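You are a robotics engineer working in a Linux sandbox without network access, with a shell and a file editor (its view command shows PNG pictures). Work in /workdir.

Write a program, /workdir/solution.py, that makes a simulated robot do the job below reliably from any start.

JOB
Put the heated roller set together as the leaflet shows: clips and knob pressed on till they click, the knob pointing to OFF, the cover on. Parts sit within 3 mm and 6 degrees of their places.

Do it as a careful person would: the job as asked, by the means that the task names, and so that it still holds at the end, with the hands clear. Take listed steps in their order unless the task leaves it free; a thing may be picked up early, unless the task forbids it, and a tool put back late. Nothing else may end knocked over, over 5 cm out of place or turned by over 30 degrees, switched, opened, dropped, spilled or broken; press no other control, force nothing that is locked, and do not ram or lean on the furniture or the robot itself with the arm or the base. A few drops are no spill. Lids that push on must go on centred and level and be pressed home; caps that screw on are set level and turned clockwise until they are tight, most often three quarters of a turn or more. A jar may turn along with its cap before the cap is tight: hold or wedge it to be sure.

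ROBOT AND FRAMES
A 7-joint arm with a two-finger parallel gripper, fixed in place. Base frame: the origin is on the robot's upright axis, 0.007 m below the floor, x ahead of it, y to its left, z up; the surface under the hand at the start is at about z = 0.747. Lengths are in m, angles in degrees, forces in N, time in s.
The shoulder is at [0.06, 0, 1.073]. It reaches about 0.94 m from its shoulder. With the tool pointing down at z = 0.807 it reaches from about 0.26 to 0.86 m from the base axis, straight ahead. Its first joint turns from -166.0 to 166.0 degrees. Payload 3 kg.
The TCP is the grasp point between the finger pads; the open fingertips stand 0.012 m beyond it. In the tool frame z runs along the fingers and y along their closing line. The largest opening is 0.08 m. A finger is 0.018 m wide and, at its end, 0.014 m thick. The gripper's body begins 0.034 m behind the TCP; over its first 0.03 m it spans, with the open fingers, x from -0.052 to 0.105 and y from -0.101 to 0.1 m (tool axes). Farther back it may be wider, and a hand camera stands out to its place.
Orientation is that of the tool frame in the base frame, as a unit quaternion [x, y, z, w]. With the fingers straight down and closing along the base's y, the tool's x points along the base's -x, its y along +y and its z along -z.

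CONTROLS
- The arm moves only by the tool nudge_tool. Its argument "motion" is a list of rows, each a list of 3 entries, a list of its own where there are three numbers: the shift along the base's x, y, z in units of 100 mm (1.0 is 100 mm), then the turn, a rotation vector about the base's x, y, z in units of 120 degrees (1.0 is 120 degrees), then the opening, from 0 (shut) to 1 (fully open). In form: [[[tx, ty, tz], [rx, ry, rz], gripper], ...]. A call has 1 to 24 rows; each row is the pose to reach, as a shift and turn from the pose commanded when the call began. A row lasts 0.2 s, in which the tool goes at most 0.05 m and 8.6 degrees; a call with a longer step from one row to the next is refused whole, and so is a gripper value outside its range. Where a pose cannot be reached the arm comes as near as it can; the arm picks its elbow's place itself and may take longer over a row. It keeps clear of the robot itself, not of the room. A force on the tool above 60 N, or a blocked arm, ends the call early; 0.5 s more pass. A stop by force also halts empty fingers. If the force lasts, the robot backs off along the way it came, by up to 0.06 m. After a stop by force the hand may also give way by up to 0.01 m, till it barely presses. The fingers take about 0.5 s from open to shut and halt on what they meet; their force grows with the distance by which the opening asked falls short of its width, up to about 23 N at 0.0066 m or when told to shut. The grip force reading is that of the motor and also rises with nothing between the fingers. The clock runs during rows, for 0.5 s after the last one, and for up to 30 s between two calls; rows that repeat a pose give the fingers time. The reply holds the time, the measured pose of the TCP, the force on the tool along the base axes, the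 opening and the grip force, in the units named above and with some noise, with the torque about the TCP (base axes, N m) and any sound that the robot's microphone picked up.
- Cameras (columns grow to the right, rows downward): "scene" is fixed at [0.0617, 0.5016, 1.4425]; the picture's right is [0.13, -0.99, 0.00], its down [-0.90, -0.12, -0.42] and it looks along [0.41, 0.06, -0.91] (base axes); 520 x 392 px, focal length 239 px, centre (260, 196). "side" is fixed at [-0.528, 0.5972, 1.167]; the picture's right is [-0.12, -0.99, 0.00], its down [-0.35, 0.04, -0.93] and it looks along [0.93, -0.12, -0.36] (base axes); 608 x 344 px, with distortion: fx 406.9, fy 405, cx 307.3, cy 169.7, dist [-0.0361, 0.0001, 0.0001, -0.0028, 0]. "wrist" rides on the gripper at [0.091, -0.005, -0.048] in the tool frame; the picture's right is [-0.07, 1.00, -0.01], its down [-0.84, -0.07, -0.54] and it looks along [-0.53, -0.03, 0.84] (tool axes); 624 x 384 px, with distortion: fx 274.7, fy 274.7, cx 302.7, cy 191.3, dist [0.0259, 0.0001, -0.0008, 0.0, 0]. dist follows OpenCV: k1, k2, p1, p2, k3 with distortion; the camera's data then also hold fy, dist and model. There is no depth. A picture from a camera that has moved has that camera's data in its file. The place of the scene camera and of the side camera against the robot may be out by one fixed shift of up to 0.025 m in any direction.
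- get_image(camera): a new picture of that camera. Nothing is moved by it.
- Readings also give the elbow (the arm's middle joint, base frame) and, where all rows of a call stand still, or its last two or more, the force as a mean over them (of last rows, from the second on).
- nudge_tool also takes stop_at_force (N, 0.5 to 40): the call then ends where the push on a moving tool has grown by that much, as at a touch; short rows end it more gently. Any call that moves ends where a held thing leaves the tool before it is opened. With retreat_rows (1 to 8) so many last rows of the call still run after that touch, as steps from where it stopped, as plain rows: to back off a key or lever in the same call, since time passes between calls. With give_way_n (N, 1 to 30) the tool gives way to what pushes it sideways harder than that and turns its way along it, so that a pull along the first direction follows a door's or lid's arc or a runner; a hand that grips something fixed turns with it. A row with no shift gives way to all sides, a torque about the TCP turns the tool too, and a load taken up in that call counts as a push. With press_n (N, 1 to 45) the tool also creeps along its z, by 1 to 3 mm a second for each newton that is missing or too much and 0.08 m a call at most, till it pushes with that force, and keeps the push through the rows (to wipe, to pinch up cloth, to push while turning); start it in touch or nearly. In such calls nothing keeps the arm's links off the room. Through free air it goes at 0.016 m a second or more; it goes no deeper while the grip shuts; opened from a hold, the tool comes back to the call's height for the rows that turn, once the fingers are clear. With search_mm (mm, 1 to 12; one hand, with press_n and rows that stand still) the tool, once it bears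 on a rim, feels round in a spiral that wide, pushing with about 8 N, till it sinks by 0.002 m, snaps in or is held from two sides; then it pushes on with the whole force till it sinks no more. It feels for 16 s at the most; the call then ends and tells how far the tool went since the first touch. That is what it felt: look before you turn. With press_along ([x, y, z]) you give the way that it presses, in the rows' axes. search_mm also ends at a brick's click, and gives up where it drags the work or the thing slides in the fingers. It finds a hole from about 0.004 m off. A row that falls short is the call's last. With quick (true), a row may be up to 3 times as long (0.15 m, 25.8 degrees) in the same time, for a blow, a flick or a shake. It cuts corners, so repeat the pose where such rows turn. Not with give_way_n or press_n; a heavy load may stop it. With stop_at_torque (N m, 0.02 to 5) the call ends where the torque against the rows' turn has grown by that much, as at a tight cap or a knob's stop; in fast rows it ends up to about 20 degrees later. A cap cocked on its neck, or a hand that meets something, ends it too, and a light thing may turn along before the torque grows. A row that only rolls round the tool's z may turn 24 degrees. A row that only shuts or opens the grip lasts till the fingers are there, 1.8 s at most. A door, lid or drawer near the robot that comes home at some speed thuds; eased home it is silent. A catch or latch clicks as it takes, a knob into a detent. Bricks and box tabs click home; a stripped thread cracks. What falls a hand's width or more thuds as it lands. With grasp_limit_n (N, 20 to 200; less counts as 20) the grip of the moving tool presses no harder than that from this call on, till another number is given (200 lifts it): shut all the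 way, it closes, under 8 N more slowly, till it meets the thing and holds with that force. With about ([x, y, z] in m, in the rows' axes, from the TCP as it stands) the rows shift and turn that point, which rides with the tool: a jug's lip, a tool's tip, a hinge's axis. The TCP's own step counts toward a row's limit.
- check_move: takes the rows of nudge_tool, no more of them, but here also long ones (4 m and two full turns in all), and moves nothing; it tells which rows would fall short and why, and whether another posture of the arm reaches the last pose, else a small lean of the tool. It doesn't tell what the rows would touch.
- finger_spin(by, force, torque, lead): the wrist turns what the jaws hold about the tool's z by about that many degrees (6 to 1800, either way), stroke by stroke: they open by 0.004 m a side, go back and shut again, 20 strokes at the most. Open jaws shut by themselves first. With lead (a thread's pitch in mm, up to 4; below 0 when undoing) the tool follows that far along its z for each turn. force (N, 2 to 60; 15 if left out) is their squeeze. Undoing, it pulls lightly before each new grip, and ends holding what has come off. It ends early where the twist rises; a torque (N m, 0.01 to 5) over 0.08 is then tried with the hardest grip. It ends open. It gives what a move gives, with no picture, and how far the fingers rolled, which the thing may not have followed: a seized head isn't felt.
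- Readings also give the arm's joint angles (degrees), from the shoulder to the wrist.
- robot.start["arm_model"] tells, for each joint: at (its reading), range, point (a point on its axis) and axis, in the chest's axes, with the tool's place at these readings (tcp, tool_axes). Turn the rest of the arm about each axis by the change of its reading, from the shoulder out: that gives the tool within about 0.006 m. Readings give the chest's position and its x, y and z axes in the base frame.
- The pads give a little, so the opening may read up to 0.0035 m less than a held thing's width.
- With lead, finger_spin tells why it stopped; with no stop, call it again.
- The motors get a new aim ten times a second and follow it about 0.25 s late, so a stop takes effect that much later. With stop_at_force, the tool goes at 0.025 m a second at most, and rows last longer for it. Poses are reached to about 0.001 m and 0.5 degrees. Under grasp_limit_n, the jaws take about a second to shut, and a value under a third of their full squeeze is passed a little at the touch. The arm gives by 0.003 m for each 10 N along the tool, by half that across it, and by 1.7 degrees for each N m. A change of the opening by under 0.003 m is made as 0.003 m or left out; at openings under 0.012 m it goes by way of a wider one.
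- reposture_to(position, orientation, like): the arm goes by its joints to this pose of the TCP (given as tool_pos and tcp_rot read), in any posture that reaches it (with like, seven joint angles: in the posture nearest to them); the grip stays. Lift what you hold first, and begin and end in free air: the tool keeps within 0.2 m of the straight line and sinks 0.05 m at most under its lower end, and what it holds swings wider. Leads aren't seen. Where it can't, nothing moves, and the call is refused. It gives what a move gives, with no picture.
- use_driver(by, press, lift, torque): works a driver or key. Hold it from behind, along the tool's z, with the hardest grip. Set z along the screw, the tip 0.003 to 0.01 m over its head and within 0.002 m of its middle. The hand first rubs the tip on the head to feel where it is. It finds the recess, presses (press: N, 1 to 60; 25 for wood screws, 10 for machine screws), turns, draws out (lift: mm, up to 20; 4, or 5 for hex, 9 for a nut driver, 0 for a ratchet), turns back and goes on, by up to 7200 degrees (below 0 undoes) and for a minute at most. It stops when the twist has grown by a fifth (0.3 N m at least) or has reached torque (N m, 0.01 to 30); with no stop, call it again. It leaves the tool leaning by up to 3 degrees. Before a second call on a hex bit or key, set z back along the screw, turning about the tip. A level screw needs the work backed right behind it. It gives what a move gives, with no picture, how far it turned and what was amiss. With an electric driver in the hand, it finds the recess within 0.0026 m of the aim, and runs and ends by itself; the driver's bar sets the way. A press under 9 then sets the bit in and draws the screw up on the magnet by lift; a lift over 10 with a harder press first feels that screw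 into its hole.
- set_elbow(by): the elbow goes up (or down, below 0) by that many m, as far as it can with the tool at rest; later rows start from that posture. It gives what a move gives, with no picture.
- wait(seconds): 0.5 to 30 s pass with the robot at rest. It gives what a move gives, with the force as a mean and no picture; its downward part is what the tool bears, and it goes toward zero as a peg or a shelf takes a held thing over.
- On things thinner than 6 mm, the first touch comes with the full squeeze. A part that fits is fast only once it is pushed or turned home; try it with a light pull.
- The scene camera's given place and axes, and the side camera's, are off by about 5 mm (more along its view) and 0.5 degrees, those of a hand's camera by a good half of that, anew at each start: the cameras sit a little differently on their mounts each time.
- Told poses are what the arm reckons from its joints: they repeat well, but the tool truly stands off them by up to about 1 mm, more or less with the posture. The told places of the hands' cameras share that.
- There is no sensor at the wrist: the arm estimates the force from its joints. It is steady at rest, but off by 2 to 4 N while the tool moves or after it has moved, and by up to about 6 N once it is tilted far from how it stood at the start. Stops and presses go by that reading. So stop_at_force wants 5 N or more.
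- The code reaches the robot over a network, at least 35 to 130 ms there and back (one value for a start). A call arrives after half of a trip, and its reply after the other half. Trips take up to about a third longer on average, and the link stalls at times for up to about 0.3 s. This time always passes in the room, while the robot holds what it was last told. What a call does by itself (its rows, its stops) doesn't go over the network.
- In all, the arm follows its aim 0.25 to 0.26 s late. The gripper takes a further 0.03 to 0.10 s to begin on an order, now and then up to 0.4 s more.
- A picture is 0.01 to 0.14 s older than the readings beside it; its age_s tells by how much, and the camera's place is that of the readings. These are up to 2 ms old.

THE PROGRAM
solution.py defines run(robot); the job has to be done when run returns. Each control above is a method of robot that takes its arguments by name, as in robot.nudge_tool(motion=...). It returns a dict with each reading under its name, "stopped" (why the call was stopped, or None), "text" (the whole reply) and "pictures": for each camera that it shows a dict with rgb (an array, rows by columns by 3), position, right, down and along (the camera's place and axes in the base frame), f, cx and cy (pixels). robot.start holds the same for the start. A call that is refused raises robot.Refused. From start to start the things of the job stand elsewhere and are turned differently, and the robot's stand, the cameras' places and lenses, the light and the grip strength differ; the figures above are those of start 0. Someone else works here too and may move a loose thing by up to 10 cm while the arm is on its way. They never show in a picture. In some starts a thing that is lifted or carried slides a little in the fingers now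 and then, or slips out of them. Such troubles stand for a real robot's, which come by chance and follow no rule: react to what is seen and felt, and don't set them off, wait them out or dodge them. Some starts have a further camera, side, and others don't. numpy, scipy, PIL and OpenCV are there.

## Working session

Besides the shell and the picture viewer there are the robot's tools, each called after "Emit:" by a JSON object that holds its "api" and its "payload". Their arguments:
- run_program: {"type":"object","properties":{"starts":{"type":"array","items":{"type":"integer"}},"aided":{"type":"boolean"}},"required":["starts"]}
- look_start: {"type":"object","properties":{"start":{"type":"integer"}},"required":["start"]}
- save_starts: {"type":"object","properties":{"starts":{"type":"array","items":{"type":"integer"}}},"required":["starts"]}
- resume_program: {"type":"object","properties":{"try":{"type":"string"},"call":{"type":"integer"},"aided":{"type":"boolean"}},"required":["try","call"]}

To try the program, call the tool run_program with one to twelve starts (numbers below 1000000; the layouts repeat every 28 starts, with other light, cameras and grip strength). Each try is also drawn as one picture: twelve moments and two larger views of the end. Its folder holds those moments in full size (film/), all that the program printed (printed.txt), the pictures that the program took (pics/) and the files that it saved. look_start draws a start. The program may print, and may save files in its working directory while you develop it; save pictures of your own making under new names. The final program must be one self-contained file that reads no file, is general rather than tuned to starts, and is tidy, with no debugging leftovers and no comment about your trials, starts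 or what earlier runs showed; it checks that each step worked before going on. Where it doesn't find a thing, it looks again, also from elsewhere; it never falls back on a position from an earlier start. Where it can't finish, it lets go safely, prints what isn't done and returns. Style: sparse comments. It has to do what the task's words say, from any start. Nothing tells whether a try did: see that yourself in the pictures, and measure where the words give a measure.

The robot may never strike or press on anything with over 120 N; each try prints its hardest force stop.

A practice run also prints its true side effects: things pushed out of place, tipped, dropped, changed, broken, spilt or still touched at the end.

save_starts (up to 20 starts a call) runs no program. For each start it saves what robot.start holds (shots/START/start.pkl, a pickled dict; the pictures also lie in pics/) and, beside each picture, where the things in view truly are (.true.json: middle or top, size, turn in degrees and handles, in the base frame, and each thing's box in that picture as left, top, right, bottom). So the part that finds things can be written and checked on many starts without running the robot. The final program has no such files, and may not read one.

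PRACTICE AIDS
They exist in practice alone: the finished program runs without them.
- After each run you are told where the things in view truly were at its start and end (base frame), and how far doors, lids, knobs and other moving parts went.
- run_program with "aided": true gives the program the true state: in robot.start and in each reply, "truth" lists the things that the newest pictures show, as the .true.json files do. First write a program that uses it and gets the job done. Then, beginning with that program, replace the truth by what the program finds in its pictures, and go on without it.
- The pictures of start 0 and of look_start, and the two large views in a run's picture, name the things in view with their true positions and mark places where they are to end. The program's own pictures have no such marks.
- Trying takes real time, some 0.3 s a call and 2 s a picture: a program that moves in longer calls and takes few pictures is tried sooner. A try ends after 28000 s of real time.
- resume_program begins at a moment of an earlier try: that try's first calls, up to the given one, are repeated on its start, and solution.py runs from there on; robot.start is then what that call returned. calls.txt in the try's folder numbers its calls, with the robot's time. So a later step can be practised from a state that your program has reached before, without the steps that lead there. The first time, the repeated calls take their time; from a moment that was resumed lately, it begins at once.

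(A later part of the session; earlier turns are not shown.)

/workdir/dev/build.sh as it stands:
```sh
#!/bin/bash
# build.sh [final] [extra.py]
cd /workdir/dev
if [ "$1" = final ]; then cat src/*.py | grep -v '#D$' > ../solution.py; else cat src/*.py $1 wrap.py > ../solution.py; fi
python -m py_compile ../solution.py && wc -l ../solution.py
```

```bash
cd /workdir && dev/build.sh final && wc -l solution.py && grep -n "EDGE_MARGIN" solution.py && python -m pyflakes solution.py; grep -n "open(\|pickle\|truth\|notes" solution.py; ls runs | tail -30; python -c "
for s in range(2000,2030): print(s, s%28, end='; ')"
```

```text
1695 ../solution.py
1695 solution.py
1037:EDGE_MARGIN = 0.11
1258:        places = ground.grid[(radius(ground.grid) < INNER_RADIUS) & (ground.margins > EDGE_MARGIN)]
021_start105
021_start106
021_start107
021_start110
021_start111
021_start116
021_start118
021_start119
021_start121
021_start122
021_start123
021_start126
022_start1
022_start11
022_start13
022_start22
022_start26
022_start6
023_start1008
023_start1010
023_start1016
023_start1020
023_start1023
023_start1024
023_start1025
023_start1026
023_start1027
023_start1028
023_start1032
023_start1033
2000 12; 2001 13; 2002 14; 2003 15; 2004 16; 2005 17; 2006 18; 2007 19; 2008 20; 2009 21; 2010 22; 2011 23; 2012 24; 2013 25; 2014 26; 2015 27; 2016 0; 2017 1; 2018 2; 2019 3; 2020 4; 2021 5; 2022 6; 2023 7; 2024 8; 2025 9; 2026 10; 2027 11; 2028 12; 2029 13; 
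python3.13: No module named pyflakes
```

```bash
cd /workdir && sed -n 1,560p solution.py
```

```text
"""Assembles the heated roller set: rollers, clips, knob and cover, in the leaflet's order.

Every part is a small solid model that is fitted to the edges in the wrist camera's
pictures. The same models keep the hand clear of the things around it.
"""
import collections
import contextlib
import functools
import itertools

import cv2
import numpy as np
from scipy.spatial.transform import Rotation

MM = 0.001
EYE = np.eye(3)
X, Y, Z = EYE
CUBE = np.array(list(itertools.product((-1, 0, 1), repeat=3)))
SHOULDER = np.array([0.06, 0.0, 1.073])


# ---------------------------------------------------------------- geometry

def first(pair):
    return pair[0]


def norm(v):
    return np.linalg.norm(v, axis=-1)


def unit(v):
    return v / (norm(v)[..., None] + 1e-12)


def dot(a, b):
    return np.sum(a * b, axis=-1)


def turn(vector):
    """The matrix of a rotation vector given in degrees."""
    return cv2.Rodrigues(np.radians(np.asarray(vector, float)))[0]


def rotvec(matrix):
    return Rotation.from_matrix(matrix).as_rotvec(degrees=True)


def swing(a, b):
    """The shortest rotation that takes direction a to direction b."""
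    axis = np.cross(a, b)
    return turn(unit(axis) * np.degrees(np.arctan2(norm(axis), a @ b)))


def wrap(angle):
    return (angle + 180.0) % 360.0 - 180.0


def heading(v):
    return np.degrees(np.arctan2(v[1], v[0]))


def toward(angle):
    return np.array([np.cos(np.radians(angle)), np.sin(np.radians(angle)), 0.0])


def azimuth(p):
    return heading(p - SHOULDER)


def radius(p):
    return norm((p - SHOULDER)[..., :2])


def at_height(p, z):
    return np.array([p[0], p[1], z])


def spread(limit, step):
    n = int(round(limit / step))
    return np.arange(-n, n + 1) * step


class Solid:
    """A box, or a cylinder along z, with rounded edges. Measures are given in mm."""

    def __init__(self, colour, centre, half, bevel, is_round):
        self.colour, self.is_round = colour, is_round
        self.centre, self.half, self.bevel = np.array(centre) * MM, np.array(half) * MM, bevel * MM

    def distance(self, points):
        q = np.abs(points - self.centre)
        if self.is_round:
            q = np.stack([np.hypot(q[:, 0], q[:, 1]), q[:, 2]], 1) - self.half[1:]
        else:
            q = q - self.half
        return norm(np.maximum(q, 0)) + np.minimum(q.max(1), 0)

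    def hit(self, origin, rays):
        o = origin - self.centre
        rays = rays + 1e-12
        a, b = (-self.half - o) / rays, (self.half - o) / rays
        near, far = np.minimum(a, b).max(1), np.maximum(a, b).min(1)
        if self.is_round:
            flat = dot(rays[:, :2], rays[:, :2])
            mid = -(rays[:, :2] @ o[:2]) / flat
            room = mid ** 2 - (o[:2] @ o[:2] - self.half[0] ** 2) / flat
            chord = np.where(room > 0, np.sqrt(np.abs(room)), -1.0)
            near, far = np.maximum(near, mid - chord), np.minimum(far, mid + chord)
        return np.where((near < far) & (near > 0), near, np.inf)

    def edges(self, spacing):
        """Rows of: a point on the core of an edge, and the normals of the two faces that meet there."""
        core, rows = self.half - self.bevel, []
        if self.is_round:
            count = max(12, int(2 * np.pi * self.half[0] / spacing))
            for k, end in itertools.product(range(count), (Z, -Z)):
                out = toward(360 * k / count)
                rows.append((self.centre + (out + end) * core, out, end))
            return rows
        for axis, sa, sb in itertools.product(range(3), (1, -1), (1, -1)):
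            a, b = sa * EYE[axis - 1], sb * EYE[axis - 2]
            count = int(2 * core[axis] / spacing + 0.37)
            for k in range(count):
                along = EYE[axis] * ((2 * k + 1) / count - 1)
                rows.append((self.centre + (a + b + along) * core, a, b))
        return rows

    def flanks(self, eye, spacing):
        """Points and normals of the two lines along which a cylinder's side is seen edge on."""
        to_eye = (eye - self.centre) * [1, 1, 0]
        count = int(2 * (self.half[2] - self.bevel) / spacing + 0.37)
        if not self.is_round or count == 0 or norm(to_eye) < 1.5 * self.half[0]:
            return np.zeros((0, 3)), np.zeros((0, 3))
        open_by = np.degrees(np.arccos(self.half[0] / norm(to_eye)))
        normals = np.repeat([toward(heading(to_eye) + s * open_by) for s in (1, -1)], count, 0)
        heights = np.tile((2 * np.arange(count) + 1) / count - 1, 2) * (self.half[2] - self.bevel)
        return self.centre + normals * self.half[0] + heights[:, None] * Z, normals


def box(colour, x, y, half_x, half_y, bottom, top, bevel=0.0):
    return Solid(colour, (x, y, (bottom + top) / 2), (half_x, half_y, (top - bottom) / 2), bevel, False)


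def cylinder(colour, x, y, r, bottom, top, bevel=0.0):
    return Solid(colour, (x, y, (bottom + top) / 2), (r, r, (top - bottom) / 2), bevel, True)


def bounds(solids):
    return np.min([s.centre - s.half for s in solids], 0), np.max([s.centre + s.half for s in solids], 0)


class Shape:
    """Solids around an origin in the middle of the underside. Colours in `faint` give no edges."""

    def __init__(self, name, solids, spacing=2.0, faint=()):
        self.name, self.solids, self.spacing = name, solids, spacing * MM
        self.colour, self.is_round = solids[0].colour, solids[0].is_round
        self.low, self.high = bounds(solids)
        low, high = bounds([s for s in solids if s.colour == self.colour])
        self.spot, self.spot_radius = (low + high) / 2, norm(high - low) / 2
        self.drawn = [k for k, s in enumerate(solids) if s.colour not in faint]
        rows = [(k, row) for k in self.drawn
                for row in solids[k].edges(self.spacing * (2 if solids[k].colour == "clear" else 1))]
        self.owner = np.array([k for k, _ in rows], int)
        self.rows = np.array([row for _, row in rows]).reshape(-1, 3, 3)
        self.bevel = np.array([solids[k].bevel for k in self.owner])

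    def outline(self, eye):
        """Silhouette points, the same without rounding, outward normals, tangents and their solids."""
        core, a, b = self.rows.transpose(1, 0, 2)
        sharp = core + (a + b) * self.bevel[:, None]
        keep = (dot(a, sharp - eye) < 0) != (dot(b, sharp - eye) < 0)
        core, a, b, sharp = core[keep], a[keep], b[keep], sharp[keep]
        tangent = np.cross(a, b)
        normal = unit(np.cross(tangent, sharp - eye))
        normal *= np.sign(dot(normal, a + b))[:, None]
        pieces = [(core + normal * self.bevel[keep, None], sharp, normal, tangent, self.owner[keep])]
        for k in self.drawn:
            p, n = self.solids[k].flanks(eye, self.spacing)
            pieces.append((p, p, n, np.tile(Z, (len(p), 1)), np.full(len(p), k)))
        return [np.concatenate(column) for column in zip(*pieces)]


class Body:
    """A shape with a pose and a scale."""

    def __init__(self, shape, p, R=EYE, scale=1.0):
        self.shape, self.p, self.R, self.scale = shape, np.asarray(p, float), R, scale

    def world(self, points):
        return self.p + self.scale * np.asarray(points) @ self.R.T

    def local(self, points):
        return (points - self.p) @ self.R / self.scale

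    def carried(self, p, R):
        """This body, given in the frame (p, R), in the frame outside."""
        return Body(self.shape, p + R @ self.p, R @ self.R, self.scale)

    def within(self, p, R):
        return Body(self.shape, (self.p - p) @ R, R.T @ self.R, self.scale)

    def moved(self, shift, R=EYE, about=None):
        about = self.middle if about is None else about
        return Body(self.shape, about + shift + R @ (self.p - about), R @ self.R, self.scale)

    def distance(self, points):
        local = self.local(points)
        return self.scale * np.min([s.distance(local) for s in self.shape.solids], 0)

    @property
    def middle(self):
        return self.world((self.shape.low + self.shape.high) / 2)

    @property
    def spot(self):
        """The middle of its main colour."""
        return self.world(self.shape.spot)

    @property
    def size(self):
        return (self.shape.high - self.shape.low) * self.scale

    def extent(self, direction):
        """How far it reaches from its middle in a direction."""
        half = np.abs(direction @ self.R) * self.size / 2
        return np.hypot(*half[:2]) + half[2] if self.shape.is_round else half.sum()

    @property
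    def bottom(self):
        return self.middle[2] - self.extent(Z)

    @property
    def top(self):
        return self.middle[2] + self.extent(Z)

    @property
    def tilt(self):
        return np.degrees(np.arccos(np.clip(self.R[2, 2], -1, 1)))

    @property
    def spins(self):
        """Whether a turn about the vertical leaves its form as it is."""
        return self.shape.is_round and bool(abs(self.R[2, 2]) > 0.9)


def trace(bodies, origin, rays):
    """For each ray the distance to the first hit, the index of the body and the colour there."""
    depth, which = np.full(len(rays), np.inf), np.full(len(rays), -1)
    colour = np.full(len(rays), "", "U8")
    for k, body in enumerate(bodies):
        near = np.flatnonzero(norm(np.cross(rays, body.middle - origin)) < norm(body.size) / 2)
        o, local = body.local(origin), rays[near] @ body.R
        for solid in body.shape.solids if len(near) else ():
            t = solid.hit(o, local) * body.scale
            nearer = t < depth[near]
            depth[near[nearer]], which[near[nearer]], colour[near[nearer]] = t[nearer], k, solid.colour
    return depth, which, colour


# ---------------------------------------------------------------- the parts, in mm at scale 1

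TINTS = {"plum": (0.35, -1, 0.4), "pink": (0.8, -1, 0.2), "blue": (-0.25, -0.03, 0.28), "yellow": (0.5, 0.5, -1),
         "teal": (-0.22, 0.24, -0.02), "cream": (-0.4, 0.4, 0.5), "red": (1, -1, 0), "bore": (-0.1, -0.1, -0.1)}
ROLLER_RADII = {"pink": (19.0, 13.0), "blue": (15.5, 10.0), "yellow": (12.5, 7.0)}
POSTS = ([(c, 58 * k - 87, 54) for k, c in enumerate(("pink", "blue", "pink", "pink"))]
         + [(c, 47 * k - 94, -2) for k, c in enumerate(("yellow", "blue", "yellow", "blue", "yellow"))])
BAYS = [(44 * k - 96, -68) for k in range(4)]
SHAFT = (96, -66)
BODY_TOP, DECK_TOP, RAIL_TOP, COLLAR_TOP, SHAFT_TOP, POST_TOP = 31.1, 38.2, 44.4, 32.7, 42.7, 79.0

BASE = Shape("base", [box("plum", 0, 0, 129.7, 93.7, 0, BODY_TOP, 7),
                      box("plum", 0, 26, 118, 57.5, 20, 37.5, 0.8),
                      box("grey", 0, 26, 114, 54, 37.5, DECK_TOP),
                      box("cream", -30, -68.1, 88.3, 3, BODY_TOP, RAIL_TOP, 0.5),
                      cylinder("cream", *SHAFT, 7.9, BODY_TOP, COLLAR_TOP, 0.3),
                      cylinder("steel", *SHAFT, 3.6, COLLAR_TOP, SHAFT_TOP, 0.2)]
             + [box("cream", 44 * k - 118, -68.1, 4.5, 8, BODY_TOP, 39.5, 1.6) for k in range(5)]
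             + [cylinder("steel", x, y, ROLLER_RADII[c][1] - 0.6, 30, POST_TOP, 1.8) for c, x, y in POSTS], 3.1)
POST = Shape("post", [cylinder("steel", 0, 0, 6.4, 0, POST_TOP - DECK_TOP)])
ROLLERS = {c: Shape(c + " roller", [cylinder(c, 0, 0, r + 0.2, 2.7, 59.3),
                                    cylinder("cream", 0, 0, r + 0.1, 59.3, 61.8, 0.7),
                                    cylinder("cream", 0, 0, r + 0.1, 0.2, 2.7, 0.7),
                                    cylinder("bore", 0, 0, bore, 0, 62)])
           for c, (r, bore) in ROLLER_RADII.items()}
CLIP = Shape("clip", [box("teal", 0, 0, 16.4, 10.6, 14.7, 19.6, 1.8)]
             + [box("teal", 0, 8.7 * s, 10.8, 1.8, 18.6, 33.9, 1.5) for s in (1, -1)]
             + [box("teal", 7.22 * k, 7.4 * s, 2, 3.1, 0, 15.7, 1.4) for s in (1, -1) for k in range(-2, 3)], 1.2)
KNOB = Shape("knob", [cylinder("cream", 0, 0, 14, 0, 16, 1), cylinder("red", 0, 0, 5, 16, 16.05)], 1.5, faint=("red",))
COVER = Shape("cover", [box("plum", 0, 0, 29.4, 6.7, 77.7, 100.4, 3.5),
                        box("clear", 0, 0, 122.5, 62.5, 0, 78, 2.4)], 1.5)
PARTS = {COVER: 1, CLIP: 4, **{shape: 3 for shape in ROLLERS.values()}, KNOB: 1}


def hand_solids(gap):
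    """The hand in the tool frame: fingertips, fingers, body, rear box, stalk and camera."""
    y = gap / 2 / MM
    return ([box("hand", 0, s * (y + 7), 9, 7, -7, 12) for s in (1, -1)]
            + [box("hand", 0, s * (y + 16), 10.5, 10.5, -36, -7) for s in (1, -1)]
            + [box("hand", 0, 0, 20, 101, -60, -35), box("hand", 0, 0, 30, 104, -104, -60),
               box("hand", -37, 0, 15, 19, -92, -46), box("hand", 55, 0, 25, 8, -100, -68),
               box("hand", 92, 0, 19, 21, -90, -42)])


# ---------------------------------------------------------------- pictures

def sample(image, uv, nearest=False):
    uv = np.asarray(uv, np.float32)
    flat = uv.reshape(-1, 2)
    padded = np.resize(flat, (len(flat) // 1024 + 1, 1024, 2))
    out = cv2.remap(image, padded, None, cv2.INTER_NEAREST if nearest else cv2.INTER_LINEAR)
    return out.reshape((-1,) + image.shape[2:])[:len(flat)].reshape(uv.shape[:-1] + image.shape[2:])


class View:
    """A picture with its camera. A wrist picture also knows the tool's pose and what the hand hides."""

    def __init__(self, picture, tool=None, gap=0.0):
        self.rgb = np.asarray(picture["rgb"], np.float32)
        self.told = (np.array(picture["position"], float), Rotation.from_matrix(
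            np.array([picture[k] for k in ("right", "down", "along")], float).T).as_matrix())
        self.eye, self.axes = self.told
        self.focal = np.array([picture["f"], picture.get("fy", picture["f"])])
        self.centre = np.array([picture["cx"], picture["cy"]]) - 0.5
        self.dist = np.array(picture.get("dist", np.zeros(5)), float)
        self.tool = tool
        self.clear = np.zeros(self.rgb.shape[:2], np.float32)
        self.clear[3:-3, 3:-3] = 1
        for solid in hand_solids(gap)[:5] if tool else ():
            corners = solid.centre + (solid.half + 0.0025) * CUBE
            points = self.project(tool[0] + corners @ tool[1].T)
            cv2.fillConvexPoly(self.clear, cv2.convexHull(points.astype(np.int32)), 0)
        soft = cv2.GaussianBlur(self.rgb, (0, 0), 0.7)
        self.logs = np.log(soft + 14)
        logs = self.logs - 0.65 * self.logs.mean(2, keepdims=True)
        gx, gy = (cv2.Sobel(logs, cv2.CV_32F, k, 1 - k, scale=1 / 8) for k in (1, 0))
        self.tensor = np.dstack([dot(gx, gx), dot(gx, gy), dot(gy, gy)])

    def remount(self, mount):
        """Applies the camera's mounting error: a shift and a rotation vector in the tool frame."""
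        self.eye = self.told[0] + self.tool[1] @ mount[:3]
        self.axes = turn(self.tool[1] @ mount[3:]) @ self.told[1]

    def project(self, points):
        q = (points - self.eye.astype(points.dtype)) @ self.axes.astype(points.dtype)
        x, y = (q[..., k] / np.maximum(q[..., 2], 0.005) for k in (0, 1))
        k1, k2, p1, p2, k3 = self.dist.tolist()
        r = np.minimum(x * x + y * y, 2.6)
        gain = 1 + r * (k1 + r * (k2 + r * k3)) + 2 * (p1 * np.clip(y, -2, 2) + p2 * np.clip(x, -2, 2))
        return np.stack([x * gain + p2 * r, y * gain + p1 * r], -1) * self.focal + self.centre

    def shows(self, points):
        return sample(self.clear, self.project(points)) > 0.99

    def tint(self, colour):
        """A picture that is bright where the colour prevails."""
        return self.logs @ np.array(TINTS[colour], np.float32)

    def contrast(self, uv, normal):
        """The strength of an edge across `normal` at these pixels."""
        t = sample(self.tensor, uv)
        nx, ny = normal[..., 0], normal[..., 1]
        across = np.maximum(t[..., 0] * nx * nx + 2 * t[..., 1] * nx * ny + t[..., 2] * ny * ny, 0)
        return across ** 1.5 / (t[..., 0] + t[..., 2] + 1e-9)


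def opaque(bodies):
    return [b for b in bodies if b.shape is not COVER]


class Outline:
    """The edges of a body that a view should show, given the other bodies. From near, clear walls give none."""

    def __init__(self, view, body, others=()):
        local, sharp, normal, tangent, owner = body.shape.outline(body.local(view.eye))
        points, sharp, normal = body.world(local), body.world(sharp), normal @ body.R.T
        colour = np.array([s.colour for s in body.shape.solids])[owner]
        distance = norm(points - view.eye)
        pixel = normal * distance[:, None] / view.focal[0]
        bodies = [body] + opaque(others)
        _, which, inside = trace(bodies, view.eye, unit(points - 0.8 * pixel - view.eye))
        depth, _, outside = trace(bodies, view.eye, unit(sharp + 1.5 * pixel - view.eye))
        keep = (which == 0) & (inside == colour) & (outside != colour) & (depth > distance - 0.012)
        crisp = (colour != "clear") | (norm(body.spot - view.eye) > 0.2)
        self.whole = max(1, np.sum(crisp & (keep | (which > 0))))
        keep &= crisp & view.shows(points)
        self.view, self.local, self.points = view, local[keep], points[keep]
        self.usual = np.where(colour[keep] == "clear", 0.012, 0.03)
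        self.uv = view.project(self.points)
        along = view.project(self.points + 1e-4 * tangent[keep] @ body.R.T) - self.uv
        self.normal = unit(along[:, ::-1] * [1, -1])
        self.normal *= np.sign(dot(self.normal, view.project((points + pixel)[keep]) - self.uv))[:, None]

    def match(self, reach):
        """The nearest strong edge across each sample, within `reach` pixels, and its weight."""
        steps = spread(reach + 2, 0.25)
        line = self.uv[:, None] + steps[:, None] * self.normal[:, None]
        sideways = self.normal[:, None, ::-1] * [1, -1]
        strength = sum(self.view.contrast(line + k * sideways, self.normal[:, None]) for k in (-1, 0, 1)) / 3
        peak = (strength >= np.roll(strength, 1, 1)) & (strength > np.roll(strength, -1, 1)) & (np.abs(steps) <= reach)
        weight = peak * strength / (strength + self.usual[:, None])
        best = np.argmax(weight * np.exp(-0.4 * (steps / reach) ** 2), 1)
        rgb = sum(sample(self.view.rgb, line + k * sideways) for k in (-1, 0, 1))
        rgb -= 0.5 * rgb.mean(2, keepdims=True)
        slope = norm(np.roll(rgb, 2, 1) - np.roll(rgb, -2, 1))[:, 2:-2] ** 2 + 1e-6
        offset = steps[best]
        for _ in range(3):
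            pull = slope * np.exp(-0.5 * (steps[2:-2] - offset[:, None]) ** 2)
            offset = pull @ steps[2:-2] / pull.sum(1)
        return offset, weight[np.arange(len(best)), best]

    def equations(self, body, offset, weight, reach):
        """Robustly weighted misses in pixels, the points, and the misses' gradients by the points."""
        points = body.world(self.local)
        uv = self.view.project(points)
        miss = dot(uv - self.uv, self.normal) - offset
        slope = np.stack([dot(self.view.project(points + 1e-5 * e) - uv, self.normal) for e in EYE], 1) / 1e-5
        w = weight / np.sqrt(1 + (miss / (0.25 * reach)) ** 2)
        return w * miss, points, w[:, None] * slope

    def quality(self, *shifts):
        """The share of the visible edges that the picture confirms, at worst among those that a shift would move."""
        if len(self.uv) < 12:
            return 0.0
        offset, weight = self.match(2.0)
        confirmed = (np.abs(offset) < 1.2) & (weight > 0.3)
        moved = [dot(unit(self.view.project(self.points + MM * s) - self.uv), self.normal) ** 2 for s in shifts]
        return float(min(np.average(confirmed, weights=w) for w in moved or [None]))


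def twist_rows(slope, arm, frame):
    return np.hstack([slope @ frame, np.radians(np.cross(arm, slope) @ frame)])


def fit(views, body, others, shift, angle, frame=EYE, about=None, reaches=(4.0, 2.5, 2.0)):
    """Fits a body to the edges. `shift` and `angle` tell how far it may be off along the frame's axes."""
    about = body.middle if about is None else about
    sigma, x, start = np.concatenate([shift, angle]), np.zeros(6), body
    for reach in reaches:
        outlines = [o for o in (Outline(v, body, others) for v in views) if len(o.uv) >= 8]
        matches = [o.match(reach) for o in outlines]
        for _ in range(4):
            H, g = np.eye(6), x.copy()
            for outline, match in zip(outlines, matches):
                miss, points, slope = outline.equations(body, *match, reach)
                J = twist_rows(slope, points - about, frame) * sigma
                H, g = H + J.T @ J, g + J.T @ miss
            x = x - np.linalg.solve(H, g)
            body = start.moved(frame @ (x * sigma)[:3], turn(frame @ (x * sigma)[3:]), about)
    return body


def lattice(limit, step, a=X, b=Y):
    u = spread(limit, step)
    return (u[:, None, None] * a + u[None, :, None] * b).reshape(-1, 3)


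class Template:
    """Scores poses near a body's own by its edges and by the contrast of its most striking colour."""

    def __init__(self, view, body, others):
        marked = body.shape is KNOB and body.tilt < 45
        own = ["red"] if marked else [body.shape.colour] + ["cream"] * (body.shape in ROLLERS.values() and body.spins)
        self.view, self.body = view, body
        outline = Outline(view, body, others)
        few = slice(None, None, len(outline.uv) // 200 + 1)
        self.edges, self.normal = body.world(outline.local[few]), np.float32(outline.normal[few])
        self.usual = np.float32(outline.usual[few])
        centre, size = body.spot, 1.15 * body.shape.spot_radius
        side = unit(np.cross(centre - view.eye, view.axes[:, 1]))
        grid = lattice(size, size / 12, side, unit(np.cross(centre - view.eye, side)))
        rays = unit(centre + grid[norm(grid) <= size] - view.eye)
        depth, which, colour = trace([body] + opaque(others), view.eye, rays)
        depth = np.where(which == 0, depth, norm(centre - view.eye))
        used = which == 0 if marked else which <= 0
        self.points = (view.eye + rays * depth[:, None])[used]
        self.cues = [(view.tint(c), np.float32(colour[used] == c)) for c in own]

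    def scores(self, shifts, R):
        view, middle = self.view, self.body.middle

        def pixels(points):
            uv = view.project((middle + (points - middle) @ R.T).astype(np.float32) + np.float32(shifts)[:, None])
            return uv, sample(view.clear, uv, nearest=True)

        uv, seen = pixels(self.edges)
        strength = view.contrast(uv, self.normal)
        edges = np.sum(seen * strength / (strength + self.usual), 1) / (0.7 * seen.sum(1) + 0.3 * len(self.edges) + 1)
        uv, seen = pixels(self.points)
        w = seen / (seen.sum(1, keepdims=True) + 1e-6)
        likeness = []
        for tint, inside in self.cues:
            a, b = (x - dot(w, x)[:, None] for x in (sample(tint, uv), inside))
            likeness.append(dot(w * a, b) / np.sqrt((dot(w * a, a) + 0.0004) * (dot(w * b, b) + 0.01)))
        return edges + np.max(likeness, 0)

    def best(self, shifts, turns=(EYE,)):
        scores = np.array([self.scores(shifts, R) for R in turns])
        k, n = np.unravel_index(np.argmax(scores), scores.shape)
        return scores[k, n], self.body.moved(shifts[n], turns[k])


def home_in(view, body, others, shift, angle, depth=0.0, frame=EYE):
    """Searches in the frame's plane in ever finer steps, also along the line of sight if a depth is given."""
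    while True:
        along = [unit(body.middle - view.eye) * d for d in spread(depth, depth / 2)] if depth else [0 * Z]
        shifts = np.concatenate([lattice(shift, shift / 3, frame[:, 0], frame[:, 1]) + d for d in along])
        turns = [turn(frame[:, 2] * a) for a in spread(angle, angle / 3)] if angle else [EYE]
        score, body = Template(view, body, others).best(shifts, turns)
        if shift < 0.003:
            return score, body
        shift, angle, depth = 0.4 * shift, 0.4 * angle, 0.5 * depth


def calibrate(views, base):
    """Finds the base's pose and scale together with the camera's mounting error."""
    of_base, of_mount, of_view = [0.02] * 5 + [10, 0.04], [0.003] * 3 + [0.4] * 3, [0.0002] * 3 + [0.02] * 3
    sigma = np.array(of_base + of_mount + of_view * len(views))
    x, start = np.zeros(len(sigma)), base
    seen_as = [home_in(v, base, (), 0.018, 4, 0.02)[1] for v in views]
    seen_as = [fit([v], b, (), [0.006] * 3, [0.3, 0.3, 3], reaches=(6.0, 4.0, 3.0)) for v, b in zip(views, seen_as)]
    for reach in (3.0, 2.5, 2.0, 2.0):
        outlines = [Outline(v, b) for v, b in zip(views, seen_as)]
        matches = [o.match(reach) for o in outlines]
        for step in range(6):
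            value = x * sigma
            base = Body(BASE, start.p + value[:3], turn(value[3:6]) @ start.R, start.scale * (1 + value[6]))
            mount = value[7:13]
            H, g = np.eye(len(x)), x.copy()
            for k, (outline, match) in enumerate(zip(outlines, matches)):
                view, own = outline.view, slice(13 + 6 * k, 19 + 6 * k)
                view.remount(mount)
                seen_as[k] = base.moved(value[own][:3], turn(value[own][3:]), view.eye)
                miss, points, slope = outline.equations(seen_as[k], *match, reach if step else 40.0)
                J = np.zeros((len(miss), len(x)))
                J[:, :6], J[:, 6] = twist_rows(slope, points - base.p, EYE), dot(slope, points - base.p)
                J[:, 7:13] = -twist_rows(slope, points - view.eye, view.tool[1])
                J[:, own] = twist_rows(slope, points - view.eye, EYE)
                H, g = H + (J * sigma).T @ (J * sigma), g + (J * sigma).T @ miss
            x = x - np.linalg.solve(H, g)
    return base, mount, min(Outline(v, b).quality() for v, b in zip(views, seen_as))


# ---------------------------------------------------------------- finding things

def rest_poses(shape, any_way):
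    """The ways in which a shape usually lies on a flat top, or all of them."""
    ways = {BASE: [(X * 0, 360)], COVER: [(X * 0, 180)], KNOB: [(X * 0, 1), (X * 90, 360), (X * 180, 1)],
            CLIP: [(X * 90, 360), (X * 0, 180), (X * 180, 180), (Y * 90, 360)]}.get(shape, [(X * 0, 1), (X * 90, 180)])
    return [turn(Z * yaw) @ turn(way) for way, span in (ways if any_way else ways[:1]) for yaw in range(0, span, 20)]


def resting(body, floor):
    return body.moved(Z * (floor - body.bottom))


def flipped(body):
    return body.moved(0 * Z, turn(body.R[:, 0] * 180))
```

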